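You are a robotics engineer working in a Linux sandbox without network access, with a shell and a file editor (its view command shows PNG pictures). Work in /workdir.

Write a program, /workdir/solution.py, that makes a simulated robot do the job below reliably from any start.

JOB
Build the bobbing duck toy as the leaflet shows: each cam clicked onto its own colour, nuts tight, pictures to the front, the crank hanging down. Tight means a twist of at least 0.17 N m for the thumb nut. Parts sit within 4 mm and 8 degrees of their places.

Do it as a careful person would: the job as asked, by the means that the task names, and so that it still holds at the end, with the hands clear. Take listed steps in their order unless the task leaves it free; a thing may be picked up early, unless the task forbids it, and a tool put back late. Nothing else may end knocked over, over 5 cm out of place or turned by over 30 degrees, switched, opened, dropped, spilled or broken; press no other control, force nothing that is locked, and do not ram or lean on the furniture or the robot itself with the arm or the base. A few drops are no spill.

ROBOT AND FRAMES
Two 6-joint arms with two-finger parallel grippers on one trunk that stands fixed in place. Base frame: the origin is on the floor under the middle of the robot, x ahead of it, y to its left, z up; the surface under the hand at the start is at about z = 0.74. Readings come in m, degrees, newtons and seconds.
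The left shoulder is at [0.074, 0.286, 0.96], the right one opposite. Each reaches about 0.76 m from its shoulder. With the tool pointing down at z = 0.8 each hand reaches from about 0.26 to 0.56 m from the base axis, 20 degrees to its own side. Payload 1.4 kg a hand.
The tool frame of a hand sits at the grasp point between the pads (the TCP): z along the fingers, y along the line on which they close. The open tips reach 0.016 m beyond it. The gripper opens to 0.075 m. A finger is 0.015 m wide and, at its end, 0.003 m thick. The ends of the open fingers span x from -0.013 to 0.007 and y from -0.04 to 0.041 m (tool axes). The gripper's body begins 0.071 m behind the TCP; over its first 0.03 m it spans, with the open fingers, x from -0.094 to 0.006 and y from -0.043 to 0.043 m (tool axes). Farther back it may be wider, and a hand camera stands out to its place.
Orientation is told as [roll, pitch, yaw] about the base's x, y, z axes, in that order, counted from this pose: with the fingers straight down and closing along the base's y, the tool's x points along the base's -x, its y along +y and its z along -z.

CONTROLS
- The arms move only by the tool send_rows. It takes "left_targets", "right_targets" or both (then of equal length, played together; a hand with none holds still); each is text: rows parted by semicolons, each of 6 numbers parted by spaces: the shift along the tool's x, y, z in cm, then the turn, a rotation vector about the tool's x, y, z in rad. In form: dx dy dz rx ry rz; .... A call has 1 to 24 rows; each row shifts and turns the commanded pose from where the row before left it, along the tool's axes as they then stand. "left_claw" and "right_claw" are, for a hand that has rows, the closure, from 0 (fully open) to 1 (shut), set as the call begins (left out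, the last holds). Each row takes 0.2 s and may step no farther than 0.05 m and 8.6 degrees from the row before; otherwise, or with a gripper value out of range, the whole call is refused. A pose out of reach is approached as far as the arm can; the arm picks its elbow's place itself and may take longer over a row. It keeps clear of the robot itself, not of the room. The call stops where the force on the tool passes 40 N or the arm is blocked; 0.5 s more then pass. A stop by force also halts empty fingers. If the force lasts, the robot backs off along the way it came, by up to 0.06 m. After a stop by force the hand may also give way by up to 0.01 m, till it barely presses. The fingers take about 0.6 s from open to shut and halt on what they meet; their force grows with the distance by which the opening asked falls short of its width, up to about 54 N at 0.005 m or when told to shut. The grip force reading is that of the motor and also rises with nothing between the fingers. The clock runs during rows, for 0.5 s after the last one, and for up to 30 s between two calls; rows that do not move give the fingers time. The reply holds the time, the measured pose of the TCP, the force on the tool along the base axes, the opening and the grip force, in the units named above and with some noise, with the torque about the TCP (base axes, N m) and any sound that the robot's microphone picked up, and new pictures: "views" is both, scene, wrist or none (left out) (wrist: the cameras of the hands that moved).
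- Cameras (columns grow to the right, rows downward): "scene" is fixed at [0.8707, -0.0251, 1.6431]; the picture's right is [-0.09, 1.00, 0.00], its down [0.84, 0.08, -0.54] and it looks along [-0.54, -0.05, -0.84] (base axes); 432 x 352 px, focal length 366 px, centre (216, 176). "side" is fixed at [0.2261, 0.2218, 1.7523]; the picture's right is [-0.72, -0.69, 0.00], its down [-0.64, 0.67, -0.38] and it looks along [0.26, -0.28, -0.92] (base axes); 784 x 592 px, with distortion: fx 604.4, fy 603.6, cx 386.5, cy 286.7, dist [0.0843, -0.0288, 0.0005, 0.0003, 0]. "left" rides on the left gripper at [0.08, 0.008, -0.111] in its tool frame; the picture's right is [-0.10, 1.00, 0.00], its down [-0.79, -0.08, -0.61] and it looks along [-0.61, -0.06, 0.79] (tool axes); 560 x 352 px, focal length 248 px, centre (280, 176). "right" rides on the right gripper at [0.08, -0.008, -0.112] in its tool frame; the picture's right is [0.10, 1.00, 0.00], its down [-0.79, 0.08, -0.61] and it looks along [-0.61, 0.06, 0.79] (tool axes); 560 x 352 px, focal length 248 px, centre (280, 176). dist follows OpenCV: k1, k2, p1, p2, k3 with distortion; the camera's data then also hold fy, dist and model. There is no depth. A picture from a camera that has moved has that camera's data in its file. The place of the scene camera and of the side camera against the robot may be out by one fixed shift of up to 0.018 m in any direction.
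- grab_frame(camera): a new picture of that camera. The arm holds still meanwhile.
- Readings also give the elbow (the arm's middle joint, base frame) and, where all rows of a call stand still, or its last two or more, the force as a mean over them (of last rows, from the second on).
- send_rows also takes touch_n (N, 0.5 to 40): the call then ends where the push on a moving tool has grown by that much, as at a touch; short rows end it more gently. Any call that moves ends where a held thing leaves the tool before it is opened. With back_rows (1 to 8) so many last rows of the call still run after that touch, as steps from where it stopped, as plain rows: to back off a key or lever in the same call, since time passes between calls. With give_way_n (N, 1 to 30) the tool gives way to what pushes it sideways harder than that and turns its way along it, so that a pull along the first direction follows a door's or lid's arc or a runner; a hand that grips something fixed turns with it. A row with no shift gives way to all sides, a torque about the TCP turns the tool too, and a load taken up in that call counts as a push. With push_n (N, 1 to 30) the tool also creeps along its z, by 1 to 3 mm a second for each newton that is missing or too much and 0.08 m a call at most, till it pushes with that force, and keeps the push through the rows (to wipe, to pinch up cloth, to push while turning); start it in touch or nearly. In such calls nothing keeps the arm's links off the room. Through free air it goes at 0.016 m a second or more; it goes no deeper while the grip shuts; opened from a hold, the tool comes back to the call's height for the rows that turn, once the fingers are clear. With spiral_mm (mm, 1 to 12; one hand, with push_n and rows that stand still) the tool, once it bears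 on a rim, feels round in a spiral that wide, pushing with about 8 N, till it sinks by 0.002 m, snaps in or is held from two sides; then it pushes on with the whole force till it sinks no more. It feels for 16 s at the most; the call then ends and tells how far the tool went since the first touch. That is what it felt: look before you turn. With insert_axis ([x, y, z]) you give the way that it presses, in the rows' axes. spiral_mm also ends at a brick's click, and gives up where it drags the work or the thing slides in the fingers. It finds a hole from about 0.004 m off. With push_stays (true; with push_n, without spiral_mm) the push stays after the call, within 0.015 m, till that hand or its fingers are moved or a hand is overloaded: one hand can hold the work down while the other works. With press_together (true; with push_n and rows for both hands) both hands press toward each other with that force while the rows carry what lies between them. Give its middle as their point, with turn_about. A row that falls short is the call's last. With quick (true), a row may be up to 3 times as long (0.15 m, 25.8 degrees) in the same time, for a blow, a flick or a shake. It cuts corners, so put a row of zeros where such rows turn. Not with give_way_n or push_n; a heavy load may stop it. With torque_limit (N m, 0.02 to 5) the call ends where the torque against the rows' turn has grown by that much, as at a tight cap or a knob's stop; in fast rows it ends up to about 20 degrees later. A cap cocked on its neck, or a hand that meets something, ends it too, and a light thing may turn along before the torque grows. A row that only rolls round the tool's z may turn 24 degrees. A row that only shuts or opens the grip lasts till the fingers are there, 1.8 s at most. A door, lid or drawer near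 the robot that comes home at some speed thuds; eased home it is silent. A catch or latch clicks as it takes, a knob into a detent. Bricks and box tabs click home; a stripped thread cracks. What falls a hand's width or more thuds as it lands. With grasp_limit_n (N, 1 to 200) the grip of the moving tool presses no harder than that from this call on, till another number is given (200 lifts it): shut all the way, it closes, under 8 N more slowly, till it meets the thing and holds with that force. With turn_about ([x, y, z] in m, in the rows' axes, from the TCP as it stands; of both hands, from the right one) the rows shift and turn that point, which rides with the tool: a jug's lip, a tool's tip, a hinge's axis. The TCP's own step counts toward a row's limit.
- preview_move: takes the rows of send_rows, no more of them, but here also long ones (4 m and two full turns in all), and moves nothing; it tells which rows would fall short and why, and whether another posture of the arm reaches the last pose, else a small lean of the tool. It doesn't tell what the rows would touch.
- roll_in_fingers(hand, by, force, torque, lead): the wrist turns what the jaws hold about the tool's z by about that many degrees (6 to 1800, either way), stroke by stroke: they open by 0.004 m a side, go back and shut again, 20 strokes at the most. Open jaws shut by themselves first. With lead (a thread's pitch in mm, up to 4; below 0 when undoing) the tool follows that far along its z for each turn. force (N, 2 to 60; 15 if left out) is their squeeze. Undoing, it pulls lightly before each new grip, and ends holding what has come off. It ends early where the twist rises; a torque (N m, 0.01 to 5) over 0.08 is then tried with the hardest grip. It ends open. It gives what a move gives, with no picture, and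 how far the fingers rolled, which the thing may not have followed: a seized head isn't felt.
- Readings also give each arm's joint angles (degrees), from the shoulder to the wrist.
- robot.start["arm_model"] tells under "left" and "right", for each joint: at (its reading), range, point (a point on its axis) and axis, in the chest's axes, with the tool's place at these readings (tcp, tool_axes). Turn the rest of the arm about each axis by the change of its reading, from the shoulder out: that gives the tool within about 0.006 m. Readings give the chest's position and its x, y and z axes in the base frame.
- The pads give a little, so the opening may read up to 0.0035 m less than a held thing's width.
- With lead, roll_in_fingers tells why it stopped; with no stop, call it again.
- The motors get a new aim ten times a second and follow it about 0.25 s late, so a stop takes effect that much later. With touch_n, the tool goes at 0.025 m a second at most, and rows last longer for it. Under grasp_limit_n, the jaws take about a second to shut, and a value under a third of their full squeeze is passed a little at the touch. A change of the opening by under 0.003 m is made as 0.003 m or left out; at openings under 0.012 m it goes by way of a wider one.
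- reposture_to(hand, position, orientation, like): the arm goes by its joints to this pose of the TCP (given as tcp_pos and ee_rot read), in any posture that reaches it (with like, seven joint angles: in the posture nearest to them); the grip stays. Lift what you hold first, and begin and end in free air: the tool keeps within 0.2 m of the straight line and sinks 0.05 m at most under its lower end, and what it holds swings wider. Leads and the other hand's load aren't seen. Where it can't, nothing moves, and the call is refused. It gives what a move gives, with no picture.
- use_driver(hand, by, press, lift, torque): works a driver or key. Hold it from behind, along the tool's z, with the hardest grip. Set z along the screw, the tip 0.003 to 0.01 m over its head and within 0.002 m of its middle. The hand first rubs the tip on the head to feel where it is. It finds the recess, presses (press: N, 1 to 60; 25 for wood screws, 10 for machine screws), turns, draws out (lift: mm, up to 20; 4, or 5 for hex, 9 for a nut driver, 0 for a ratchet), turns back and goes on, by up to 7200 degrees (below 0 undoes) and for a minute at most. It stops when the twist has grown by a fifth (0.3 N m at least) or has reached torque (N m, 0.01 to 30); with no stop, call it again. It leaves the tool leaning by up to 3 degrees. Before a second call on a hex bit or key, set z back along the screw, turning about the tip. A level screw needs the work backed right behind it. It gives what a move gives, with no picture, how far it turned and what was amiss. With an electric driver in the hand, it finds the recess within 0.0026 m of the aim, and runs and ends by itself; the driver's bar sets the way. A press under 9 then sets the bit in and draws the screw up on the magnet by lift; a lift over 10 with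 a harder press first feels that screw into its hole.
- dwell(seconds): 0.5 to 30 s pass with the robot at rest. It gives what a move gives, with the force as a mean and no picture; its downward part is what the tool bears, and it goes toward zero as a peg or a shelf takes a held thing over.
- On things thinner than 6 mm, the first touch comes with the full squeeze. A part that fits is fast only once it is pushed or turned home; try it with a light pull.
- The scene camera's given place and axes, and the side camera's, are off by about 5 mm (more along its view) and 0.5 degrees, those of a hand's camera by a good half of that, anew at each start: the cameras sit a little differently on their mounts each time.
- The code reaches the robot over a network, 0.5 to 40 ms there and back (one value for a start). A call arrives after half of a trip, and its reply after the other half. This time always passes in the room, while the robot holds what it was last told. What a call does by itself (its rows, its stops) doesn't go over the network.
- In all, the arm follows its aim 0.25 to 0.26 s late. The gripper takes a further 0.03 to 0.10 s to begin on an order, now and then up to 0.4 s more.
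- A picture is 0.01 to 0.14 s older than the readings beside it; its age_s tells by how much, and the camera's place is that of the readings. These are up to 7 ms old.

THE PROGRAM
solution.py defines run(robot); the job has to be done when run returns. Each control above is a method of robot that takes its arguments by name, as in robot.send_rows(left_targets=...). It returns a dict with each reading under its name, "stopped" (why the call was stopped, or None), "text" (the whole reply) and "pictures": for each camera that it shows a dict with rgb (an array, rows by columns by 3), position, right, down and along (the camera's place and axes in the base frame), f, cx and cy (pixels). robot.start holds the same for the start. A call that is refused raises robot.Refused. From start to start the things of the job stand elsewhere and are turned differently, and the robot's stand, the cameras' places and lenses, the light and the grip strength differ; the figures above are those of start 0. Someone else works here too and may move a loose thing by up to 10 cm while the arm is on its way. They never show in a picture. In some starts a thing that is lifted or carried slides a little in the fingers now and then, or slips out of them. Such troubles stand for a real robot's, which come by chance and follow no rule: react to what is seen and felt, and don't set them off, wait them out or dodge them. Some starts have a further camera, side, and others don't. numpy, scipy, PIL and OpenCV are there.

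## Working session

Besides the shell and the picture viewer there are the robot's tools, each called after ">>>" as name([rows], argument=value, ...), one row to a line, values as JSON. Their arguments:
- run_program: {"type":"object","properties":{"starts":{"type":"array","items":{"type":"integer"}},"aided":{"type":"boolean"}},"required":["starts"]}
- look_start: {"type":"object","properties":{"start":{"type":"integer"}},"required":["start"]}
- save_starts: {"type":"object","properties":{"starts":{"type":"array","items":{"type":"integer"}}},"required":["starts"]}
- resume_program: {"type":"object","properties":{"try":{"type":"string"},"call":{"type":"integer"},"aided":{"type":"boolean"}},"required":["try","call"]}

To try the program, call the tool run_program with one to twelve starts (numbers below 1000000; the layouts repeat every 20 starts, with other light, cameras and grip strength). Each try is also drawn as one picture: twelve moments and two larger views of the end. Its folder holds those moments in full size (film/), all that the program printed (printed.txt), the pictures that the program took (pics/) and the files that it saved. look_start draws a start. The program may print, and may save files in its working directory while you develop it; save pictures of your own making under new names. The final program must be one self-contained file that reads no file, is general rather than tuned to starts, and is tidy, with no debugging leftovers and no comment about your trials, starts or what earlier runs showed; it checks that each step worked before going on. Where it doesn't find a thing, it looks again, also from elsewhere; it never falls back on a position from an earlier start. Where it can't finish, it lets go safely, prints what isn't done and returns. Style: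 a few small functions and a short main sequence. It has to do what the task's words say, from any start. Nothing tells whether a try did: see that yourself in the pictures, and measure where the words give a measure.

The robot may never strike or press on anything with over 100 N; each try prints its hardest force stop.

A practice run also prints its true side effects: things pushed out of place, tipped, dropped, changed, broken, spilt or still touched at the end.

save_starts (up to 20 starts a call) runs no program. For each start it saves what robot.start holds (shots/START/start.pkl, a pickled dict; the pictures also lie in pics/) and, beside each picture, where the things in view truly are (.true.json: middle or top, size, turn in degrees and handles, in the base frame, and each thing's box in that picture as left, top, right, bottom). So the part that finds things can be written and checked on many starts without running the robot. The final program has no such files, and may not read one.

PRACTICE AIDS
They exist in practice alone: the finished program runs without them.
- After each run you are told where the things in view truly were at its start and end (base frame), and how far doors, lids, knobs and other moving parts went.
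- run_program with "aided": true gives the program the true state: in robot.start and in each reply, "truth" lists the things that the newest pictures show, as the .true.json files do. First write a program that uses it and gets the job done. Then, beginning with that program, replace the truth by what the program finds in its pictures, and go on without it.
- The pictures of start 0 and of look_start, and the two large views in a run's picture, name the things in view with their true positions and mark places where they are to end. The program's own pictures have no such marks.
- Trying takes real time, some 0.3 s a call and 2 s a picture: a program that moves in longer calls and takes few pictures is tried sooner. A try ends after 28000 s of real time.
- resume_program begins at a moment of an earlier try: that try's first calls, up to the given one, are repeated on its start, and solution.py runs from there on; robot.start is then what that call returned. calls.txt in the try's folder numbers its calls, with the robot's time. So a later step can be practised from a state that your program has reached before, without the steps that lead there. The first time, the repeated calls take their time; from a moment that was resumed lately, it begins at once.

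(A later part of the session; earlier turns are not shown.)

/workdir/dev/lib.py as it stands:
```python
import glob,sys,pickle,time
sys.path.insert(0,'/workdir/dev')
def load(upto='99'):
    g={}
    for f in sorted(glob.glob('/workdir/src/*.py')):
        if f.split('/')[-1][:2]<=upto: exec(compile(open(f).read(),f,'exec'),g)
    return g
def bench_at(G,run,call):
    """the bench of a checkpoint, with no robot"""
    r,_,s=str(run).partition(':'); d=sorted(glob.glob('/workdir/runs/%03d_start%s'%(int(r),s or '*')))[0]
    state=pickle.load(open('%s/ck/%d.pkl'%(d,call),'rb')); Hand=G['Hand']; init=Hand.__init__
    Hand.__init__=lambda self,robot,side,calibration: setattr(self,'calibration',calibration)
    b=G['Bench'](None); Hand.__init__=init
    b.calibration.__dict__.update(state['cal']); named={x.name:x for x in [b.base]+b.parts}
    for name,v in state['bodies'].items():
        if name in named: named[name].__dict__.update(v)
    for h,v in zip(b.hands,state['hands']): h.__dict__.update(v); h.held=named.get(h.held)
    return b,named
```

>>> run_program(starts=[110,111,112,113,114,115,116,117,118,119])

```text
start 110: the program ran to its end; ended at 1734 s after 999 calls; force stops 0; side effects: none; picture: runs/050_start110/film.png
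truly, at the start (base frame, m): side cheek middle [0.584, 0.26, 0.792], turned -90.0 degrees; side cheek middle [0.584, 0.16, 0.792], turned -90.0 degrees; crankshaft middle [0.579, -0.061, 0.778], turned -90.0 degrees; pond deck middle [0.324, -0.06, 0.757], turned -90.0 degrees; push rod middle [0.584, -0.27, 0.789], turned -90.0 degrees; rod duck middle [0.427, -0.246, 0.765], turned 71.0 degrees; push rod middle [0.584, -0.33, 0.789], turned -90.0 degrees; rod duck middle [0.426, -0.313, 0.765], turned 103.0 degrees; push rod middle [0.584, -0.39, 0.789], turned -90.0 degrees; rod duck middle [0.424, -0.403, 0.765], turned -90.0 degrees; teal wave crest middle [0.449, 0.23, 0.767], turned -90.0 degrees; blue wave crest middle [0.514, 0.23, 0.772], turned -90.0 degrees; bulrush middle [0.379, 0.275, 0.793], turned -90.0 degrees; bulrush middle [0.379, 0.145, 0.793], turned -90.0 degrees; card frog middle [0.379, 0.21, 0.774], turned -90.0 degrees; red cam middle [0.509, -0.395, 0.765], turned -90.0 degrees
truly, at the end (base frame, m): side cheek middle [0.46, 0.041, 0.795], turned -180.0 degrees; side cheek middle [0.461, -0.159, 0.795], turned -179.0 degrees; crankshaft middle [0.46, -0.075, 0.792], turned -90.0 degrees; pond deck middle [0.459, -0.059, 0.845], turned -90.0 degrees; push rod middle [0.46, -0.014, 0.866], turned -90.0 degrees; rod duck middle [0.457, -0.103, 0.897], turned -90.0 degrees; push rod middle [0.46, -0.059, 0.858], turned -90.0 degrees; rod duck middle [0.462, -0.013, 0.908], turned -90.0 degrees; push rod middle [0.459, -0.104, 0.855], turned -90.0 degrees; rod duck middle [0.462, -0.058, 0.9], turned -90.0 degrees; teal wave crest middle [0.44, -0.059, 0.856], turned -90.0 degrees; blue wave crest middle [0.478, -0.058, 0.861],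 turned -90.0 degrees; bulrush middle [0.411, 0.013, 0.796], turned -91.0 degrees; bulrush middle [0.412, -0.132, 0.796], turned -90.0 degrees; card frog middle [0.412, -0.059, 0.777], turned -90.0 degrees; red cam middle [0.46, -0.015, 0.811], turned 91.0 degrees
The toy is built.

start 111: the program ran to its end; ended at 1620 s after 871 calls; force stops 0; side effects: none; picture: runs/050_start111/film.png
truly, at the start (base frame, m): side cheek middle [0.484, 0.31, 0.792], turned -90.0 degrees; side cheek middle [0.484, 0.21, 0.792], turned -90.0 degrees; crankshaft middle [0.479, -0.01, 0.778], turned -90.0 degrees; pond deck middle [0.224, -0.01, 0.757], turned -90.0 degrees; push rod middle [0.484, -0.22, 0.789], turned -90.0 degrees; rod duck middle [0.324, -0.209, 0.765], turned -90.0 degrees; push rod middle [0.484, -0.28, 0.789], turned -90.0 degrees; rod duck middle [0.304, -0.281, 0.765], turned -90.0 degrees; push rod middle [0.484, -0.34, 0.789], turned -90.0 degrees; rod duck middle [0.327, -0.366, 0.765], turned -104.0 degrees; teal wave crest middle [0.349, 0.28, 0.767], turned -90.0 degrees; blue wave crest middle [0.414, 0.28, 0.772], turned -90.0 degrees; bulrush middle [0.279, 0.325, 0.793], turned -90.0 degrees; bulrush middle [0.279, 0.195, 0.793], turned -90.0 degrees; card frog middle [0.279, 0.26, 0.774], turned -90.0 degrees; red cam middle [0.409, -0.345, 0.765], turned -90.0 degrees
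truly, at the end (base frame, m): side cheek middle [0.359, 0.09, 0.795], turned -180.0 degrees; side cheek middle [0.36, -0.11, 0.795], turned -180.0 degrees; crankshaft middle [0.36, -0.027, 0.792], turned -90.0 degrees; pond deck middle [0.358, -0.01, 0.845], turned -90.0 degrees; push rod middle [0.357, 0.035, 0.866], turned 0.0 degrees; rod duck middle [0.357, -0.054, 0.897], turned -89.0 degrees; push rod middle [0.358, -0.01, 0.858], turned 0.0 degrees; rod duck middle [0.357, 0.036, 0.908], turned -89.0 degrees; push rod middle [0.358, -0.055, 0.855], turned 0.0 degrees; rod duck middle [0.357, -0.009, 0.9], turned -90.0 degrees; teal wave crest middle [0.34, -0.01, 0.856], turned -90.0 degrees; blue wave crest middle [0.377, -0.01, 0.861], turned -90.0 degrees; bulrush middle [0.311, 0.061, 0.796], turned -89.0 degrees; bulrush middle [0.311, -0.082, 0.796], turned -90.0 degrees; card frog middle [0.311, -0.011, 0.777], turned -90.0 degrees; red cam middle [0.359, 0.034, 0.811], turned 90.0 degrees
The toy is built.

start 112: the program ran to its end; ended at 1141 s after 551 calls; force stops 3, the hardest at 40 N; side effects: none; picture: runs/050_start112/film.png
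truly, at the start (base frame, m): side cheek middle [0.484, 0.26, 0.792], turned -90.0 degrees; side cheek middle [0.484, 0.16, 0.792], turned -90.0 degrees; crankshaft middle [0.479, -0.061, 0.778], turned -90.0 degrees; pond deck middle [0.224, -0.06, 0.757], turned -90.0 degrees; push rod middle [0.484, -0.27, 0.789], turned -90.0 degrees; rod duck middle [0.324, -0.259, 0.765], turned -90.0 degrees; push rod middle [0.484, -0.33, 0.789], turned -90.0 degrees; rod duck middle [0.304, -0.331, 0.765], turned -90.0 degrees; push rod middle [0.484, -0.39, 0.789], turned -90.0 degrees; rod duck middle [0.324, -0.403, 0.765], turned -90.0 degrees; teal wave crest middle [0.349, 0.23, 0.767], turned -90.0 degrees; blue wave crest middle [0.414, 0.23, 0.772], turned -90.0 degrees; bulrush middle [0.279, 0.275, 0.793], turned -90.0 degrees; bulrush middle [0.279, 0.145, 0.793], turned -90.0 degrees; card frog middle [0.279, 0.21, 0.774], turned -90.0 degrees; red cam middle [0.402, -0.409, 0.754], turned 160.0 degrees
truly, at the end (base frame, m): side cheek middle [0.484, 0.26, 0.792], turned -90.0 degrees; side cheek middle [0.341, -0.157, 0.771], turned -176.0 degrees; crankshaft middle [0.479, -0.061, 0.778], turned -90.0 degrees; pond deck middle [0.224, -0.06, 0.757], turned -90.0 degrees; push rod middle [0.484, -0.27, 0.789], turned -90.0 degrees; rod duck middle [0.324, -0.259, 0.765], turned -90.0 degrees; push rod middle [0.484, -0.33, 0.789], turned -90.0 degrees; rod duck middle [0.304, -0.331, 0.765], turned -90.0 degrees; push rod middle [0.484, -0.39, 0.789], turned -90.0 degrees; rod duck middle [0.324, -0.403, 0.765], turned -90.0 degrees; teal wave crest middle [0.349, 0.23, 0.767], turned -90.0 degrees; blue wave crest middle [0.414, 0.23, 0.772], turned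 -90.0 degrees; bulrush middle [0.279, 0.275, 0.793], turned -90.0 degrees; bulrush middle [0.279, 0.145, 0.793], turned -90.0 degrees; card frog middle [0.279, 0.21, 0.774], turned -90.0 degrees; red cam middle [0.402, -0.409, 0.754], turned 167.0 degrees
Not done: right cheek, left cheek, crank shaft, blue cam, green cam, red cam, pond deck, left nut, right nut, teal wave, navy wave, red cam's rod, green cam's rod, blue cam's rod, red cam's duck, green cam's duck, blue cam's duck, right bulrush, left bulrush, card frog, the hanging crank

start 113: the program ran to its end; ended at 1569 s after 876 calls; force stops 0; side effects: none; picture: runs/050_start113/film.png
truly, at the start (base frame, m): side cheek middle [0.534, 0.31, 0.792], turned -90.0 degrees; side cheek middle [0.534, 0.21, 0.792], turned -90.0 degrees; crankshaft middle [0.529, -0.01, 0.778], turned -90.0 degrees; pond deck middle [0.274, -0.01, 0.757], turned -90.0 degrees; push rod middle [0.534, -0.22, 0.789], turned -90.0 degrees; rod duck middle [0.374, -0.209, 0.765], turned -90.0 degrees; push rod middle [0.534, -0.28, 0.789], turned -90.0 degrees; rod duck middle [0.338, -0.298, 0.765], turned -134.0 degrees; push rod middle [0.534, -0.34, 0.789], turned -90.0 degrees; rod duck middle [0.374, -0.353, 0.765], turned -90.0 degrees; teal wave crest middle [0.399, 0.28, 0.767], turned -90.0 degrees; blue wave crest middle [0.464, 0.28, 0.772], turned -90.0 degrees; bulrush middle [0.329, 0.325, 0.793], turned -90.0 degrees; bulrush middle [0.329, 0.195, 0.793], turned -90.0 degrees; card frog middle [0.329, 0.26, 0.774], turned -90.0 degrees; red cam middle [0.459, -0.345, 0.765], turned -90.0 degrees
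truly, at the end (base frame, m): side cheek middle [0.407, 0.09, 0.795], turned -180.0 degrees; side cheek middle [0.408, -0.11, 0.795], turned -179.0 degrees; crankshaft middle [0.408, -0.025, 0.792], turned -90.0 degrees; pond deck middle [0.407, -0.01, 0.845], turned -90.0 degrees; push rod middle [0.408, 0.035, 0.866], turned -90.0 degrees; rod duck middle [0.407, -0.054, 0.897], turned -90.0 degrees; push rod middle [0.407, -0.01, 0.858], turned 0.0 degrees; rod duck middle [0.408, 0.036, 0.908], turned -90.0 degrees; push rod middle [0.407, -0.055, 0.855], turned 0.0 degrees; rod duck middle [0.405, -0.009, 0.9], turned -90.0 degrees; teal wave crest middle [0.388, -0.009, 0.856], turned -90.0 degrees; blue wave crest middle [0.426, -0.009, 0.861], turned -90.0 degrees; bulrush middle [0.36, 0.062, 0.796], turned -90.0 degrees; bulrush middle [0.36, -0.082, 0.796], turned -90.0 degrees; card frog middle [0.36, -0.01, 0.777], turned -90.0 degrees; red cam middle [0.407, 0.035, 0.811], turned -89.0 degrees
The toy is built.

start 114: the program ran to its end; ended at 2383 s after 1635 calls; force stops 0; side effects: none; picture: runs/050_start114/film.png
truly, at the start (base frame, m): side cheek middle [0.484, 0.26, 0.792], turned -90.0 degrees; side cheek middle [0.484, 0.16, 0.792], turned -90.0 degrees; crankshaft middle [0.479, -0.061, 0.778], turned -90.0 degrees; pond deck middle [0.224, -0.06, 0.757], turned -90.0 degrees; push rod middle [0.484, -0.27, 0.789], turned -90.0 degrees; rod duck middle [0.324, -0.259, 0.765], turned -90.0 degrees; push rod middle [0.484, -0.33, 0.789], turned -90.0 degrees; rod duck middle [0.326, -0.335, 0.765], turned -135.0 degrees; push rod middle [0.484, -0.39, 0.789], turned -90.0 degrees; rod duck middle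 [0.324, -0.403, 0.765], turned -90.0 degrees; teal wave crest middle [0.349, 0.23, 0.767], turned -90.0 degrees; blue wave crest middle [0.414, 0.23, 0.772], turned -90.0 degrees; bulrush middle [0.279, 0.275, 0.793], turned -90.0 degrees; bulrush middle [0.279, 0.145, 0.793], turned -90.0 degrees; card frog middle [0.279, 0.21, 0.774], turned -90.0 degrees; red cam middle [0.423, -0.409, 0.754], turned -70.0 degrees
truly, at the end (base frame, m): side cheek middle [0.363, 0.044, 0.795], turned -180.0 degrees; side cheek middle [0.365, -0.156, 0.795], turned -179.0 degrees; crankshaft middle [0.364, -0.071, 0.792], turned -90.0 degrees; pond deck middle [0.364, -0.055, 0.845], turned -90.0 degrees; push rod middle [0.364, -0.01, 0.866], turned 0.0 degrees; rod duck middle [0.363, -0.099, 0.897], turned -89.0 degrees; push rod middle [0.363, -0.055, 0.858], turned 0.0 degrees; rod duck middle [0.361, -0.054, 0.9], turned -90.0 degrees; push rod middle [0.363, -0.1, 0.855], turned 0.0 degrees; rod duck middle [0.367, -0.009, 0.908], turned -90.0 degrees; teal wave crest middle [0.344, -0.055, 0.856], turned -90.0 degrees; blue wave crest middle [0.382, -0.054, 0.861], turned -90.0 degrees; bulrush middle [0.315, 0.015, 0.796], turned -90.0 degrees; bulrush middle [0.316, -0.128, 0.796], turned -90.0 degrees; card frog middle [0.315, -0.056, 0.777], turned -90.0 degrees; red cam middle [0.364, -0.011, 0.811], turned -90.0 degrees
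The toy is built.

start 115: the program ran to its end; ended at 1663 s after 923 calls; force stops 0; side effects: none; picture: runs/050_start115/film.png
truly, at the start (base frame, m): side cheek middle [0.584, 0.31, 0.792], turned -90.0 degrees; side cheek middle [0.584, 0.21, 0.792], turned -90.0 degrees; crankshaft middle [0.579, -0.011, 0.778], turned -90.0 degrees; pond deck middle [0.324, -0.01, 0.757], turned -90.0 degrees; push rod middle [0.584, -0.22, 0.789], turned -90.0 degrees; rod duck middle [0.434, -0.224, 0.765], turned -66.0 degrees; push rod middle [0.584, -0.28, 0.789], turned -90.0 degrees; rod duck middle [0.404, -0.281, 0.765], turned -90.0 degrees; push rod middle [0.584, -0.34, 0.789], turned -90.0 degrees; rod duck middle [0.435, -0.345, 0.765], turned 105.0 degrees; teal wave crest middle [0.449, 0.28, 0.767], turned -90.0 degrees; blue wave crest middle [0.514, 0.28, 0.772], turned -90.0 degrees; bulrush middle [0.379, 0.325, 0.793], turned -90.0 degrees; bulrush middle [0.379, 0.195, 0.793], turned -90.0 degrees; card frog middle [0.379, 0.26, 0.774], turned -90.0 degrees; red cam middle [0.509, -0.345, 0.765], turned -90.0 degrees
truly, at the end (base frame, m): side cheek middle [0.454, 0.09, 0.795], turned -179.0 degrees; side cheek middle [0.458, -0.109, 0.795], turned -179.0 degrees; crankshaft middle [0.456, -0.025, 0.792], turned -89.0 degrees; pond deck middle [0.456, -0.009, 0.845], turned -89.0 degrees; push rod middle [0.456, 0.036, 0.866], turned -89.0 degrees; rod duck middle [0.459, -0.008, 0.9], turned -89.0 degrees; push rod middle [0.456, -0.009, 0.858], turned -89.0 degrees; rod duck middle [0.459, 0.037, 0.908], turned -89.0 degrees; push rod middle [0.457, -0.054, 0.855], turned -89.0 degrees; rod duck middle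 [0.459, -0.053, 0.897], turned -89.0 degrees; teal wave crest middle [0.437, -0.008, 0.856], turned -89.0 degrees; blue wave crest middle [0.474, -0.008, 0.861], turned -89.0 degrees; bulrush middle [0.407, 0.061, 0.796], turned -89.0 degrees; bulrush middle [0.41, -0.082, 0.796], turned -89.0 degrees; card frog middle [0.408, -0.011, 0.777], turned -89.0 degrees; red cam middle [0.455, 0.036, 0.811], turned 91.0 degrees
The toy is built.

start 116: the program ran to its end; ended at 777 s after 391 calls; force stops 0; side effects: none; picture: runs/050_start116/film.png
truly, at the start (base frame, m): side cheek middle [0.484, 0.36, 0.792], turned -90.0 degrees; side cheek middle [0.484, 0.26, 0.792], turned -90.0 degrees; crankshaft middle [0.479, 0.039, 0.778], turned -90.0 degrees; pond deck middle [0.224, 0.04, 0.757], turned -90.0 degrees; push rod middle [0.484, -0.17, 0.789], turned -90.0 degrees; rod duck middle [0.324, -0.159, 0.765], turned -90.0 degrees; push rod middle [0.484, -0.23, 0.789], turned -90.0 degrees; rod duck middle [0.323, -0.245, 0.765], turned 39.0 degrees; push rod middle [0.484, -0.29, 0.789], turned -90.0 degrees; rod duck middle [0.324, -0.303, 0.765], turned -90.0 degrees; teal wave crest middle [0.349, 0.33, 0.767], turned -90.0 degrees; blue wave crest middle [0.414, 0.33, 0.772], turned -90.0 degrees; bulrush middle [0.279, 0.375, 0.793], turned -90.0 degrees; bulrush middle [0.279, 0.245, 0.793], turned -90.0 degrees; card frog middle [0.279, 0.31, 0.774], turned -90.0 degrees; red cam middle [0.409, -0.295, 0.765], turned -90.0 degrees
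truly, at the end (base frame, m): side cheek middle [0.356, 0.14, 0.795], turned -179.0 degrees; side cheek middle [0.359, -0.059, 0.795], turned -179.0 degrees; crankshaft middle [0.358, 0.025, 0.792], turned -89.0 degrees; pond deck middle [0.356, 0.041, 0.845], turned -89.0 degrees; push rod middle [0.484, -0.17, 0.789], turned -90.0 degrees; rod duck middle [0.324, -0.159, 0.765], turned -90.0 degrees; push rod middle [0.484, -0.23, 0.789], turned -90.0 degrees; rod duck middle [0.323, -0.246, 0.765], turned 38.0 degrees; push rod middle [0.484, -0.29, 0.789], turned -90.0 degrees; rod duck middle [0.324, -0.303, 0.765], turned -90.0 degrees; teal wave crest middle [0.349, 0.33, 0.767], turned -90.0 degrees; blue wave crest middle [0.414, 0.33, 0.772], turned -90.0 degrees; bulrush middle [0.279, 0.375, 0.793], turned -90.0 degrees; bulrush middle [0.279, 0.245, 0.793], turned -90.0 degrees; card frog middle [0.279, 0.31, 0.774], turned -90.0 degrees; red cam middle [0.357, 0.086, 0.811], turned 91.0 degrees
Not done: right nut, teal wave, navy wave, red cam's rod, green cam's rod, blue cam's rod, red cam's duck, green cam's duck, blue cam's duck, right bulrush, left bulrush, card frog, the hanging crank

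start 117: the program ran to its end; ended at 2391 s after 1694 calls; force stops 0; side effects: none; picture: runs/050_start117/film.png
truly, at the start (base frame, m): side cheek middle [0.484, 0.31, 0.792], turned -90.0 degrees; side cheek middle [0.484, 0.21, 0.792], turned -90.0 degrees; crankshaft middle [0.479, -0.01, 0.778], turned -90.0 degrees; pond deck middle [0.224, -0.01, 0.757], turned -90.0 degrees; push rod middle [0.484, -0.22, 0.789], turned -90.0 degrees; rod duck middle [0.324, -0.209, 0.765], turned -90.0 degrees; push rod middle [0.484, -0.28, 0.789], turned -90.0 degrees; rod duck middle [0.324, -0.293, 0.765], turned -13.0 degrees; push rod middle [0.484, -0.34, 0.789], turned -90.0 degrees; rod duck middle [0.324, -0.353, 0.765], turned -90.0 degrees; teal wave crest middle [0.349, 0.28, 0.767], turned -90.0 degrees; blue wave crest middle [0.414, 0.28, 0.772], turned -90.0 degrees; bulrush middle [0.279, 0.325, 0.793], turned -90.0 degrees; bulrush middle [0.279, 0.195, 0.793], turned -90.0 degrees; card frog middle [0.279, 0.26, 0.774], turned -90.0 degrees; red cam middle [0.409, -0.345, 0.765], turned -90.0 degrees
truly, at the end (base frame, m): side cheek middle [0.358, 0.097, 0.795], turned -178.0 degrees; side cheek middle [0.363, -0.102, 0.795], turned -178.0 degrees; crankshaft middle [0.361, -0.019, 0.792], turned -88.0 degrees; pond deck middle [0.36, -0.002, 0.845], turned -88.0 degrees; push rod middle [0.36, 0.043, 0.866], turned 2.0 degrees; rod duck middle [0.36, 0.044, 0.908], turned -88.0 degrees; push rod middle [0.361, -0.002, 0.858], turned 2.0 degrees; rod duck middle [0.365, -0.046, 0.897], turned -89.0 degrees; push rod middle [0.362, -0.047, 0.855], turned 2.0 degrees; rod duck middle [0.363, -0.001, 0.9],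 turned -88.0 degrees; teal wave crest middle [0.341, -0.003, 0.856], turned -88.0 degrees; blue wave crest middle [0.38, -0.001, 0.861], turned -88.0 degrees; bulrush middle [0.311, 0.069, 0.796], turned -88.0 degrees; bulrush middle [0.315, -0.076, 0.796], turned -88.0 degrees; card frog middle [0.313, -0.004, 0.777], turned -88.0 degrees; red cam middle [0.359, 0.042, 0.811], turned 92.0 degrees
The toy is built.

start 118: the program ran to its end; ended at 1922 s after 1053 calls; force stops 0; side effects: none; picture: runs/050_start118/film.png
truly, at the start (base frame, m): side cheek middle [0.534, 0.31, 0.792], turned -90.0 degrees; side cheek middle [0.534, 0.21, 0.792], turned -90.0 degrees; crankshaft middle [0.529, -0.011, 0.778], turned -90.0 degrees; pond deck middle [0.274, -0.01, 0.757], turned -90.0 degrees; push rod middle [0.534, -0.22, 0.789], turned -90.0 degrees; rod duck middle [0.374, -0.209, 0.765], turned -90.0 degrees; push rod middle [0.534, -0.28, 0.789], turned -90.0 degrees; rod duck middle [0.334, -0.288, 0.765], turned 25.0 degrees; push rod middle [0.534, -0.34, 0.789], turned -90.0 degrees; rod duck middle [0.374, -0.353, 0.765], turned -90.0 degrees; teal wave crest middle [0.399, 0.28, 0.767], turned -90.0 degrees; blue wave crest middle [0.464, 0.28, 0.772], turned -90.0 degrees; bulrush middle [0.329, 0.325, 0.793], turned -90.0 degrees; bulrush middle [0.329, 0.195, 0.793], turned -90.0 degrees; card frog middle [0.329, 0.26, 0.774], turned -90.0 degrees; red cam middle [0.475, -0.363, 0.754], turned -130.0 degrees
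truly, at the end (base frame, m): side cheek middle [0.404, 0.09, 0.795], turned -179.0 degrees; side cheek middle [0.408, -0.11, 0.795], turned -179.0 degrees; crankshaft middle [0.407, -0.026, 0.792], turned -89.0 degrees; pond deck middle [0.405, -0.01, 0.845], turned -89.0 degrees; push rod middle [0.403, 0.035, 0.866], turned -89.0 degrees; rod duck middle [0.405, -0.054, 0.897], turned -89.0 degrees; push rod middle [0.405, -0.01, 0.858], turned 1.0 degrees; rod duck middle [0.402, 0.036, 0.908], turned -89.0 degrees; push rod middle [0.406, -0.054, 0.855], turned 1.0 degrees; rod duck middle [0.404, -0.009, 0.9], turned -89.0 degrees; teal wave crest middle [0.386, -0.01, 0.856], turned -89.0 degrees; blue wave crest middle [0.424, -0.009, 0.861], turned -89.0 degrees; bulrush middle [0.356, 0.06, 0.796], turned -89.0 degrees; bulrush middle [0.359, -0.083, 0.796], turned -89.0 degrees; card frog middle [0.358, -0.011, 0.777], turned -89.0 degrees; red cam middle [0.406, 0.034, 0.811], turned 91.0 degrees
The toy is built.

start 119: the program ran to its end; ended at 1727 s after 961 calls; force stops 0; side effects: none; picture: runs/050_start119/film.png
truly, at the start (base frame, m): side cheek middle [0.484, 0.26, 0.792], turned -90.0 degrees; side cheek middle [0.484, 0.16, 0.792], turned -90.0 degrees; crankshaft middle [0.479, -0.061, 0.778], turned -90.0 degrees; pond deck middle [0.224, -0.06, 0.757], turned -90.0 degrees; push rod middle [0.484, -0.27, 0.789], turned -90.0 degrees; rod duck middle [0.312, -0.26, 0.765], turned -42.0 degrees; push rod middle [0.484, -0.33, 0.789], turned -90.0 degrees; rod duck middle [0.33, -0.325, 0.765], turned -168.0 degrees; push rod middle [0.484, -0.39, 0.789], turned -90.0 degrees; rod duck middle [0.324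, -0.403, 0.765], turned -90.0 degrees; teal wave crest middle [0.349, 0.23, 0.767], turned -90.0 degrees; blue wave crest middle [0.414, 0.23, 0.772], turned -90.0 degrees; bulrush middle [0.279, 0.275, 0.793], turned -90.0 degrees; bulrush middle [0.279, 0.145, 0.793], turned -90.0 degrees; card frog middle [0.279, 0.21, 0.774], turned -90.0 degrees; red cam middle [0.409, -0.395, 0.765], turned -90.0 degrees
truly, at the end (base frame, m): side cheek middle [0.359, 0.041, 0.795], turned -179.0 degrees; side cheek middle [0.361, -0.159, 0.795], turned -179.0 degrees; crankshaft middle [0.36, -0.073, 0.792], turned -89.0 degrees; pond deck middle [0.359, -0.058, 0.845], turned -89.0 degrees; push rod middle [0.36, -0.012, 0.866], turned 1.0 degrees; rod duck middle [0.361, -0.057, 0.9], turned -89.0 degrees; push rod middle [0.36, -0.058, 0.858], turned 1.0 degrees; rod duck middle [0.361, -0.009, 0.908], turned -89.0 degrees; push rod middle [0.361, -0.103, 0.855], turned 1.0 degrees; rod duck middle [0.362, -0.102, 0.897], turned -89.0 degrees; teal wave crest middle [0.34, -0.058, 0.856], turned -89.0 degrees; blue wave crest middle [0.379, -0.057, 0.861], turned -89.0 degrees; bulrush middle [0.311, 0.013, 0.796], turned -89.0 degrees; bulrush middle [0.313, -0.131, 0.796], turned -89.0 degrees; card frog middle [0.312, -0.059, 0.777], turned -89.0 degrees; red cam middle [0.359, -0.013, 0.811], turned 91.0 degrees
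The toy is built.
```

```bash
cd /workdir && python3 dev/sm.py 50
```

```text
== 050_start110 rchee1 lchee1 cshaf1 bcam6 gcam5 rcam4 pdeck1 lnut1 rnut1 twave1 nwave1 rrod1 grod1 brod1 rduck1 
  [796] !the green cam's duck is not where it was p0 gduck1 bduck1 rbulr1 lbulr1 cfrog1 
  t=1734 END real 2476 cpu 166
== 050_start111 rchee1 lchee1 cshaf1 bcam1 
  [135] !the green cam is not where it was p0 gcam1 rcam3 pdeck1 lnut2 rnut1 twave1 nwave1 rrod1 grod1 brod1 rduck1 gduck1 bduck1 rbulr1 lbulr1 cfrog1 
  t=1620 END real 2340 cpu 176
== 050_start112 
  [182] !the right cheek does not go in p17 <stop@186> <stop@189> <stop@192> 
  [216] NOT HOME right cheek lost p1 
  [261] !the right cheek was not found p0 + + 
  [367] !the right cheek is not where it was p0 
  [412] !the right cheek was not found p0 + + + 
  t=1141 END real 1281 cpu 209
== 050_start113 rchee1 lchee1 cshaf1 bcam1 gcam1 rcam2 pdeck1 
  [225] !the left nut is not where it was p0 lnut1 rnut1 twave1 nwave1 rrod1 grod4 brod1 rduck1 gduck1 bduck1 rbulr1 lbulr1 cfrog1 
  t=1569 END real 2277 cpu 147
== 050_start114 rchee4 
  [81] !the left cheek has slid in the fingers p0 
  [255] !the left cheek does not go in p17 + 
  [545] !the left cheek has slid in the fingers p0 lchee15 cshaf1 bcam2 gcam1 
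  [760] NOT HOME red cam (129.9 -25.6 -45.2 | -1.7 1.4 179.0) p0 rcam5 pdeck1 lnut7 rnut13 twave1 nwave1 rrod1 grod5 brod1 rduck1 gduck1 bduck1 rbulr1 lbulr1 cfrog1 
  t=2383 END real 3327 cpu 229
== 050_start115 rchee1 lchee1 cshaf1 
  [115] NOT HOME blue cam (-84.4 -302.4 -49.0 | 89.9 0.1 0.1) p0 
  [139] NOT HOME blue cam (-98.4 -123.0 -33.6 | -0.0 0.1 60.2) p0 bcam1 gcam1 rcam2 pdeck1 lnut2 rnut2 twave1 nwave1 rrod1 grod1 brod1 rduck1 gduck1 bduck1 rbulr1 lbulr2 cfrog1 
  t=1663 END real 2431 cpu 196
== 050_start116 rchee1 lchee1 cshaf1 bcam1 gcam1 rcam4 pdeck1 lnut1 
  [372] !the right camera does not make out the kit p0 + + + + + + + + + 
  t=777 END real 1008 cpu 141
== 050_start117 rchee1 lchee1 cshaf2 bcam1 gcam1 rcam1 pdeck1 lnut1 rnut1 twave1 nwave1 rrod1 grod1 brod1 rduck4 gduck1 
  [735] !the blue cam's duck has slid in the fingers p2 
  [857] !the blue cam's duck does not go in p17 + + + + + bduck4 rbulr2 lbulr1 cfrog1 
  t=2391 END real 3680 cpu 228
== 050_start118 rchee1 lchee1 cshaf1 bcam2 gcam1 
  [186] NOT HOME red cam (33.8 -308.1 -49.3 | 90.0 0.2 0.1) p0 
  [215] NOT HOME red cam (-141.7 286.5 -46.2 | 0.0 0.1 179.9) p0 rcam2 pdeck1 lnut1 rnut1 twave1 nwave1 rrod1 grod1 brod1 
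  [747] NOT HOME red cam's duck (-142.6 -157.0 -142.9 | 0.0 0.3 28.7) p1 rduck1 gduck1 bduck1 rbulr1 lbulr1 cfrog4 
  t=1922 END real 2644 cpu 216
== 050_start119 rchee1 lchee1 cshaf1 
  [118] NOT HOME blue cam (52.0 -228.0 -49.5 | 90.0 -0.2 -0.2) p0 
  [144] NOT HOME blue cam (121.8 45.0 -33.8 | -0.1 0.1 179.8) p0 bcam2 gcam1 rcam3 pdeck1 lnut3 rnut1 twave1 nwave1 rrod1 grod1 brod2 rduck1 
  [803] !the right hand did not get to its grip p0 gduck1 bduck1 rbulr1 lbulr1 cfrog1 
  t=1727 END real 2477 cpu 205
```

```bash
cd /workdir && cat dev/lg.sh; sed -n 1,75p runs/050_start112/log.txt | cut -c1-170
```

```text
#!/bin/bash
# lg.sh RUN START FROM TO [exclude-regex]
awk -F'[][ ]' -v a=$3 -v b=$4 '$2>=a && $2<=b' /workdir/runs/$(printf %03d $1)_start$2/log.txt | grep -v "${5:-CHECKPOINT\|PRINT}" | sed 's/-0\.0\b/0/g; s/\b0\.0\b/0/g; s/  */ /g' | cut -c1-${W:-150}
[5 9] LOOK 1 l (34.2 -32.7 -5.4 | 5.7 5.2 6.7) 0.96/524 1.00/363 1.00/351  
[8 19] LOOK 2 r (1.6 6.2 0.8 | -0.2 -0.6 -0.4) 0.81/801 0.97/305 0.99/428  
[10 24] LOOK 3 r (4.4 -0.9 -0.5 | -0.3 0.1 0.1) 0.86/726 0.83/114 0.99/286  
[10 24]    search blue cam (50.9 -269.6 20.5 | 0.1 0.0 3.2) 0.9s
[10 24]    search green cam (50.3 -205.4 13.3 | 0.1 0.0 0.8) 1.0s
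[10 24]    search red cam (35.7 -345.2 5.0 | 80.2 48.5 48.5) 0.9s
[10 24]    search red cam's duck (-55.0 -273.3 0.0 | -0.0 -0.2 -0.7) 5.4s
[10 24]    search green cam's duck (-34.9 -345.3 0.0 | -0.1 -0.1 0.4) 4.6s
[10 24]    search blue cam's duck (-34.8 -201.5 0.0 | 0.1 -0.1 -0.9) 3.6s
[10 24]    search left nut (-135.3 -305.2 -0.0 | 0.0 0.0 -0.0) 1.5s
[10 24]    search right nut (-135.2 -225.2 -0.0 | 0.0 -0.0 21.0) 1.3s
[10 24] CHECKPOINT carry right cheek call 10
[10 24] take right cheek left w58 lean 25 leeway 22
[14 54] LOOK 4 l (0.6 8.5 -0.8 | 1.0 -0.1 0.2) 0.97/196 0.99/213  
[14 54]    fit right cheek ok 0.86/177 (0.1 0.1 0.0 | -0.0 0.0 -0.1) s0
[17 57] LOOK 5 l (-0.2 -0.0 0.3 | -0.0 -0.1 0.0) 0.97/294 0.98/244  
[17 57]    fit right cheek ok 0.87/191 (-0.1 -0.0 0.0 | -0.0 0.0 -0.2) s0
[20 62] take -> width 57.1/57.1 grasp off (-0.3 0.0 -0.9 | 0.0 -0.2 0.0)
[20 62] put right cheek -> base (0.0 -100.0 18.0 | 0.0 0.0 0.0)
[22 68] LOOK 6 l (-7.2 0.9 -4.3 | 0.1 0.6 0.0) 0.97/351 0.96/108 0.99/129 base(2.6 -25.3 0.2 | -0.3 0.0 -1.9) 1.1s
[22 68]    fit right cheek ok 0.93/198 (0.5 -0.8 0.8 | -0.5 -0.4 -0.0) s2
[27 73] LOOK 7 l (-0.4 2.2 -0.4 | 0.1 -0.0 0.1) 0.96/386 0.96/111 0.58/182 base(3.4 -0.5 0.0 | -0.0 -0.0 -0.6) 
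[27 73]    fit right cheek ok 0.89/171 (0.5 -0.3 0.8 | 0.0 -0.4 0.0) s2
[33 78] slide_in [0. 0.] from (-1.4 4.4 12.8 | 0.9 0.2 0.2)
[35 80]    press 2 () (-1.7 4.9 10.4 | 1.0 0.3 0.2) -> (-2.6 5.0 10.2 | 0.1 -0.1 0.1) [1.5, -2.4, 6.4]
[35 80] slide_in -> False (-2.6 5.0 10.2 | 0.1 -0.1 0.1)
[37 83] LOOK 8 l (0.3 -0.7 0.3 | -0.2 -0.1 -0.0) 0.98/375 0.95/100 0.55/176 base(0.7 -0.7 0.0 | -0.0 -0.0 -0.4) 
[37 83]    fit right cheek ok 0.92/186 (0.5 -0.5 0.8 | -0.3 -0.3 -0.0) s2
[43 88] slide_in [0. 0.] from (-0.3 2.3 15.7 | 0.4 0.1 0.2)
[45 90]    press 2 () (-1.2 2.4 11.3 | 0.3 0.2 0.1) -> (-1.8 2.5 10.9 | -0.0 0.1 0.1) [2.8, -4.4, 6.3]
[45 90] slide_in -> False (-1.8 2.5 10.9 | -0.0 0.1 0.1)
[47 92] LOOK 9 l (0.3 1.2 0.1 | 0.1 0.0 0.1) 0.97/378 0.99/85 0.55/177 base(0.4 -0.6 0.0 | 0.0 -0.0 -0.2) 
[47 92]    fit right cheek ok 0.88/192 (0.5 -0.5 0.8 | -0.2 -0.3 0.0) s2
[53 97] slide_in [ 0.  -1.3] from (-0.0 3.0 17.8 | 0.8 0.2 0.3)
[55 100]    press 2 () (-0.9 3.4 11.9 | 0.9 0.2 0.1) -> (-1.9 4.2 11.0 | 0.1 -0.2 0.0) [2.9, -3.7, 5.8]
[55 100] slide_in -> False (-1.9 4.2 11.0 | 0.1 -0.2 0.0)
[57 102] LOOK 10 l (0.1 -0.3 0.1 | -0.1 -0.1 -0.0) 0.97/381 0.97/86 0.54/192 base(-0.0 -0.6 0.0 | 0.0 0.0 -0.1) 
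[57 102]    fit right cheek ok 0.87/186 (0.5 -0.3 0.8 | -0.1 -0.4 -0.0) s2
[63 107] slide_in [-0.   1.3] from (-0.7 3.7 16.1 | 0.4 0.0 0.1)
[65 109]    press 2 () (-1.0 3.9 11.7 | 0.4 0.1 0.0) -> (-1.8 4.0 11.6 | 0.1 -0.1 -0.0) [4.5, -7.1, 5.3]
[65 109] slide_in -> False (-1.8 4.0 11.6 | 0.1 -0.1 -0.0)
[67 111] LOOK 11 l (-0.5 0.0 -0.3 | -0.0 0.0 -0.1) 0.98/377 0.98/82 0.55/184  
[67 111]    fit right cheek ok 0.87/191 (0.4 -0.5 0.8 | -0.3 -0.3 0.0) s2
[73 116] slide_in [0.9 0. ] from (-0.5 2.7 13.3 | 0.6 0.3 0.1)
[75 118]    press 2 () (-1.0 3.0 11.5 | 0.2 0.1 0.1) -> (-1.8 3.0 10.9 | -0.1 0.1 -0.0) [2.6, -2.5, 6.2]
[75 118] slide_in -> False (-1.8 3.0 10.9 | -0.1 0.1 -0.0)
[77 120] LOOK 12 l (0.1 0.6 0.2 | 0.0 0.0 0.0) 0.98/378 0.98/81 0.54/194 base(0.1 -0.5 0.0 | 0.0 -0.0 -0.0) 
[77 120]    fit right cheek ok 0.86/191 (0.4 -0.4 0.8 | -0.2 -0.3 0.0) s2
[83 125] slide_in [-0.9 -0. ] from (-1.5 3.5 15.5 | 0.8 0.0 -0.1)
[85 128]    press 2 () (-2.5 4.4 11.0 | 0.7 0.2 0.2) -> (-3.0 4.5 11.0 | 0.0 -0.2 0.1) [4.6, -4.6, 6.2]
[85 128] slide_in -> False (-3.0 4.5 11.0 | 0.0 -0.2 0.1)
[87 130] LOOK 13 l (-0.3 -0.6 -0.1 | -0.1 -0.0 -0.1) 0.96/383 0.97/88 0.56/177  
[87 130]    fit right cheek ok 0.88/183 (0.5 0.0 0.8 | 0.3 -0.4 0.0) s2
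[93 135] slide_in [ 0.  -2.6] from (-1.2 2.5 13.1 | 1.0 0.4 0.2)
[95 137]    press 2 () (-2.1 2.0 12.2 | 0.9 0.3 0.1) -> (-2.6 2.8 11.1 | 0.2 -0.1 0.1) [3.9, -6.6, 5.7]
[95 137] slide_in -> False (-2.6 2.8 11.1 | 0.2 -0.1 0.1)
[97 139] LOOK 14 l (0.3 0.3 -0.2 | 0.0 -0.0 0.1) 0.97/390 0.98/89 0.55/184 base(0.2 0.8 -0.0 | 0.0 0.0 -0.0) 
[97 139]    fit right cheek ok 0.89/182 (0.5 -0.1 0.8 | 0.2 -0.3 0.0) s2
[99 141] slide_in [-0.   2.6] from (-0.3 2.9 14.5 | 0.4 0.1 0.0)
[101 144]    press 2 () (-0.4 3.0 11.6 | -0.1 -0.2 0.1) -> (-2.0 3.2 10.4 | -0.1 -0.2 -0.0) [-1.2, 2.7, 3.0]
[101 144] slide_in -> False (-2.0 3.2 10.4 | -0.1 -0.2 -0.0)
[103 146] LOOK 15 l (-0.1 -0.4 0.5 | -0.1 -0.0 0.0) 0.97/380 0.98/85 0.55/187  
[103 146]    fit right cheek ok 0.88/185 (0.4 -0.6 0.9 | -0.4 -0.2 -0.1) s2
[105 148] slide_in [0. 0.] from (0.0 0.8 14.7 | 0.1 0.1 0.0)
[107 150]    press 2 () (-1.2 0.2 11.7 | 0.0 0.1 -0.0) -> (-1.6 0.8 11.3 | -0.3 -0.1 0.0) [0.1, 0.1, 3.4]
[107 150] slide_in -> False (-1.6 0.8 11.3 | -0.3 -0.1 0.0)
[109 152] LOOK 16 l (-0.2 0.7 -0.4 | 0.1 0.1 0.0) 0.96/386 0.97/87 0.55/183  
[109 152]    fit right cheek ok 0.89/181 (0.5 0.1 0.8 | 0.4 -0.3 0.0) s2
[115 157] slide_in [ 1.3 -1.3] from (-0.7 2.1 15.6 | 0.6 0.2 0.1)
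[117 160]    press 2 () (-1.5 2.4 10.7 | 0.7 0.4 0.1) -> (-2.0 3.0 10.6 | 0.1 -0.0 0.1) [1.8, -1.8, 6.7]
[117 160] slide_in -> False (-2.0 3.0 10.6 | 0.1 -0.0 0.1)
[119 162] LOOK 17 l (-0.3 -0.5 -0.0 | -0.0 -0.1 -0.1) 0.96/385 0.97/80 0.55/182  
[119 162]    fit right cheek ok 0.86/184 (0.4 -0.5 0.8 | -0.3 -0.2 -0.1) s2
[125 167] slide_in [-1.3  1.3] from (-0.4 1.1 15.6 | -0.0 -0.0 -0.1)
[127 170]    press 2 () (-1.0 0.1 11.1 | -0.3 -0.2 -0.1) -> (-1.4 0.5 10.5 | -0.2 -0.0 0.1) [-3.7, 4.1, 3.4]
```

```bash
cd /workdir && cat dev/lk.py | head -40; cat src/32_fit.py
```

```text
"""lk.py RUN N [x0 y0 x1 y1 scale] : zoom of a look with the fitted model's edge points"""
from lib import *; from view import *; import glob
G=load(); globals().update(G)
np.set_printoptions(precision=2,suppress=True,linewidth=200)
def rdir(run):
    r,_,s=str(run).partition(':'); return sorted(glob.glob('/workdir/runs/%03d_start%s'%(int(r),s or '*')))[0]
def rd(run,n): return pickle.load(open(rdir(run)+'/look/%03d.pkl'%n,'rb'))
def world(d,key='after'):
    base=Body('base',base_shape()); B={p.name:p for p in kit_parts(base)}
    B['mat']=Body('mat',Shape().box(np.mean(MAT_X),0,np.ptp(MAT_X),np.ptp(MAT_Y),-3,0,'mat')); B['racks']=Body('racks',racks_shape()); B['base']=base
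    for k,b in B.items(): b.pose=d[key].get(k)
    B={k:b for k,b in B.items() if b.pose is not None}
    ph=Photo(dict(rgb=d['rgb'],f=d.get('f',248.),cx=280,cy=176),d['camera_after' if key=='after' else 'camera']); tool=ph.pose@inverse(d['mount'])
    B['palm']=Body('palm',PALM,tool)
    for s,sh in FINGERS.items(): B['finger %d'%s]=Body('finger %d'%s,sh,tool@pose(s*d['width']/2*Y))
    return ph,B
def show(ph,B,box,s,names=None,gamma=1,dots=True):
    im=zoom(ph.rgb,*box,s,0,gamma)
    if dots:
        D=Drawing(ph,list(B.values()))
        for k,b in B.items():
            if names and k not in names or k in('mat','palm'): continue
            e=Edges(D,b,3,2.5)
            if len(e.points):
                for p,ok in zip(e.pixels,e.found()): cv2.circle(im,tuple(int(v) for v in np.round(((p+.5-box[:2])*s-.5)*8)),8,(255,0,255) if ok else (0,0,255),-1,cv2.LINE_AA,3)
    return im
def box_of(ph,body,pad=12):
    p=ph.project(apply(body.pose,body.shape.corners)); lo=np.maximum(p.min(0)-pad,0); hi=np.minimum(p.max(0)+pad,(560,352)); return tuple(int(v) for v in (*lo,*hi))
if __name__=='__main__':
    ims=[]
    for a in sys.argv[2].split(','):
        d=rd(sys.argv[1],int(a)); ph,B=world(d)
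        if len(sys.argv)>5: box=tuple(map(int,sys.argv[3:7])); s=float(sys.argv[7])
        else: box=box_of(ph,B[sys.argv[3] if len(sys.argv)>3 else d['subjects'][0][0]],16); s=min(500/(box[2]-box[0]),500/(box[3]-box[1]))
        ims+=[show(ph,B,box,s)] if ',' in sys.argv[2] else [show(ph,B,box,s,dots=False),show(ph,B,box,s)]
    cv2.imwrite('/workdir/tmp/a.png',grid(ims,min(len(ims),3)))


def covariance(shifts, degrees):
    return np.diag(np.square(np.r_[np.broadcast_to(shifts, 3), np.radians(np.broadcast_to(degrees, 3))]))


def lever(pivot):
    """Turns a nudge of a pivot into one about the origin of the frame that the pivot stands in."""
    matrix = np.kron(np.eye(2), pivot[:3, :3])
    matrix[:3, 3:] = np.cross(pivot[:3, 3], pivot[:3, :3].T).T
    return matrix


def about(pivot, spread):
    return lever(pivot) @ spread @ lever(pivot).T


def level(body, spread):
    """A spread that is given in the kit's axes, in those of a body."""
    return about(pose(rotation=body.pose[:3, :3].T), spread)


class Guess:
    """The uncertain pose of a body, with the things that move along with it."""

    def __init__(self, body, spread, riders=()):
        self.body, self.spread, self.movers = body, spread, [body, *riders]
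        self.total, self.doubt = np.zeros(6), spread

    def state(self):
        return [mover.pose for mover in self.movers], self.total, self.doubt

    def restore(self, state):
        poses, self.total, self.doubt = state
        for mover, place in zip(self.movers, poses):
            mover.pose = place

    def nudge(self, step):
        change = nudged(self.body.pose, step) @ inverse(self.body.pose)
        for mover in self.movers:
            mover.pose = change @ mover.pose
        self.total = self.total + step

    def surprise(self):
        """How far the body has been moved, in standard deviations."""
        return np.sqrt(self.total @ inverse(self.spread) @ self.total)

    def sense(self, body, photo):
        """One if a nudge moves the body before the camera, minus one if it moves the camera."""
        return (body in self.movers) - (photo in self.movers)

    def slopes(self, edges):
        return self.sense(edges.body, edges.photo) * edges.slopes(self.body.pose)


def rough_step(sets, guess, share, random, tries=1200):
    """The nudge that brings most edges onto a likely place, searched over a share of the spread."""
    root = np.linalg.cholesky(guess.spread) * share
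    slopes = np.concatenate([guess.slopes(edges) for edges in sets]) @ root
    response = np.concatenate([edges.response for edges in sets])
    thinned = np.s_[::max(1, len(slopes) // 300)]
    slopes, merit = slopes[thinned], (response / (response + 20)).astype(np.float32)[thinned]
    rows, middle = np.arange(len(slopes)), merit.shape[1] // 2
    trials = np.r_[np.zeros((1, 6)), random.normal(size=(2 * tries, 6))]
    scale = inverse(np.linalg.cholesky(slopes.T @ slopes / len(slopes) + np.eye(6) * 4.0))
    for blur in (4.0, 3.0, 2.0, 1.2, 0.8):
        width = 2 * round(blur) + 1
        soft = cv2.blur(cv2.dilate(merit, np.ones((1, width))), (width, 1))
        soft = np.pad(soft - soft.mean(1, keepdims=True), ((0, 0), (1, 1)))
        columns = np.round(trials @ slopes.T / Edges.STEP).astype(int) + middle + 1
        score = soft[rows, columns.clip(0, soft.shape[1] - 1)].mean(1) - 0.003 * (trials ** 2).sum(1)
        best = trials[np.argsort(-score)[:tries // 15]]
        trials = np.r_[best, np.repeat(best, 14, axis=0) + 0.5 * blur * random.normal(size=(14 * len(best), 6)) @ scale]
    return root @ best[0]


def fine_step(sets, guesses, widths):
    """Nudges all the guesses together onto the edges, and notes how sure each of them is then."""
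    slopes = np.concatenate([np.hstack([guess.slopes(edges) for guess in guesses]) for edges in sets])
    offsets, belief = (np.concatenate(column) for column in zip(*(edges.peaks() for edges in sets)))
    prior = block_diag(*(inverse(guess.spread) for guess in guesses))
    expected = -np.concatenate([guess.total for guess in guesses])
    step = np.zeros(len(prior))
    for width in np.repeat(widths, 3):
        share = belief * np.exp(-0.5 * ((offsets - (slopes @ step)[:, None]) / width) ** 2)
        share *= belief / (share.sum(1, keepdims=True) + 0.15) / (2 * width) ** 2
        doubt = inverse((slopes.T * share.sum(1)) @ slopes + prior)
        step = doubt @ (slopes.T @ (share * offsets).sum(1) + prior @ expected)
    for guess, first in zip(guesses, range(0, len(step), 6)):
        guess.nudge(step[first:first + 6])
        guess.doubt = doubt[first:first + 6, first:first + 6]


class View:
    """A photo, and a model of the room that is brought into line with it by the edges of its bodies."""

    def __init__(self, photo, bodies):
        self.photo, self.found = photo, {}
        self.random = np.random.default_rng(0)
        self.redraw(bodies)

    def redraw(self, bodies=None):
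        self.bodies = bodies or self.bodies
        self.drawing = Drawing(self.photo, self.bodies)

    def edges(self, bodies, reach):
        return [Edges(self.drawing, body, reach, 2.5 if isinstance(body, Part) else 4.0) for body in bodies]

    def shows(self, bodies, least):
        """Whether at least so many points of the bodies' edges should be in sight."""
        return sum(len(edges.points) for edges in self.edges(bodies, 1)) >= least

    def apart(self, body, place):
        """By how many pixels a body's points would move if it had another pose."""
        points = cloud_of(body.shape)
        return np.linalg.norm(self.photo.project(apply(body.pose, points)) - self.photo.project(apply(place, points)), axis=1).mean()

    def share(self, *bodies):
        """The share of the bodies' edges that the photo bore out at their last fit; a bad one among them tells."""
        hits, counts = np.array([(self.found[body].sum(), len(self.found[body])) for body in bodies]).T
        weights = 150 / np.maximum(counts, 150)
        return min(hits @ weights / (counts @ weights + 5), ((hits + 20) / (counts + 20)).min() + 0.15)

    def roughly(self, guess, watched):
        bodies = [body for body in watched if guess.sense(body, self.photo)]
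        slopes = np.concatenate([guess.slopes(edges) for edges in self.edges(bodies, 1)])
        if len(slopes) < 12:
            return
        scatter = np.sqrt(np.percentile(((slopes @ guess.spread) * slopes).sum(1), 80))
        for share in (1.0, 0.4, 0.15):
            if scatter * share > 1.2:
                sets = self.edges(bodies, int(np.clip(3 * scatter * share, 7, 40)))
                if sum(len(edges.points) for edges in sets) >= 12:
                    guess.nudge(rough_step(sets, guess, share, self.random))
                    self.redraw()

    def attempt(self, guesses, watched):
        self.redraw()
        for guess in guesses:
            self.roughly(guess, watched)
        for reach, widths in ((5, (1.8, 1.1)), (3, (1.0, 0.6))):
            fine_step(self.edges(watched, reach), guesses, widths)
            self.redraw()
        self.found = self.found | {edges.body: edges.found() for edges in self.edges(watched, 3)}
        return self.share(*watched)

    def fit(self, guesses, watched, least, tries=1):
        """Keeps the best of some attempts if it bears out enough of the edges; else nothing is changed."""
        before, best = [guess.state() for guess in guesses], None
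        for _ in range(tries):
            share = self.attempt(guesses, watched)
            if best is None or share > best[0]:
                best = share, self.found, [guess.state() for guess in guesses]
            if best[0] > least + 0.12:
                break
            for guess, state in zip(guesses, best[2]):
                guess.restore(state)
                guess.nudge(self.random.multivariate_normal(np.zeros(6), 0.5 * guess.spread))
        share, self.found, after = best
        for guess, state in zip(guesses, after if share > least else before):
            guess.restore(state)
        self.redraw()
        return share > least
```

```bash
cd /workdir && python3 dev/lk.py 50:112 6,7 0 0 560 352 1.2
```

```text
(no output)
```

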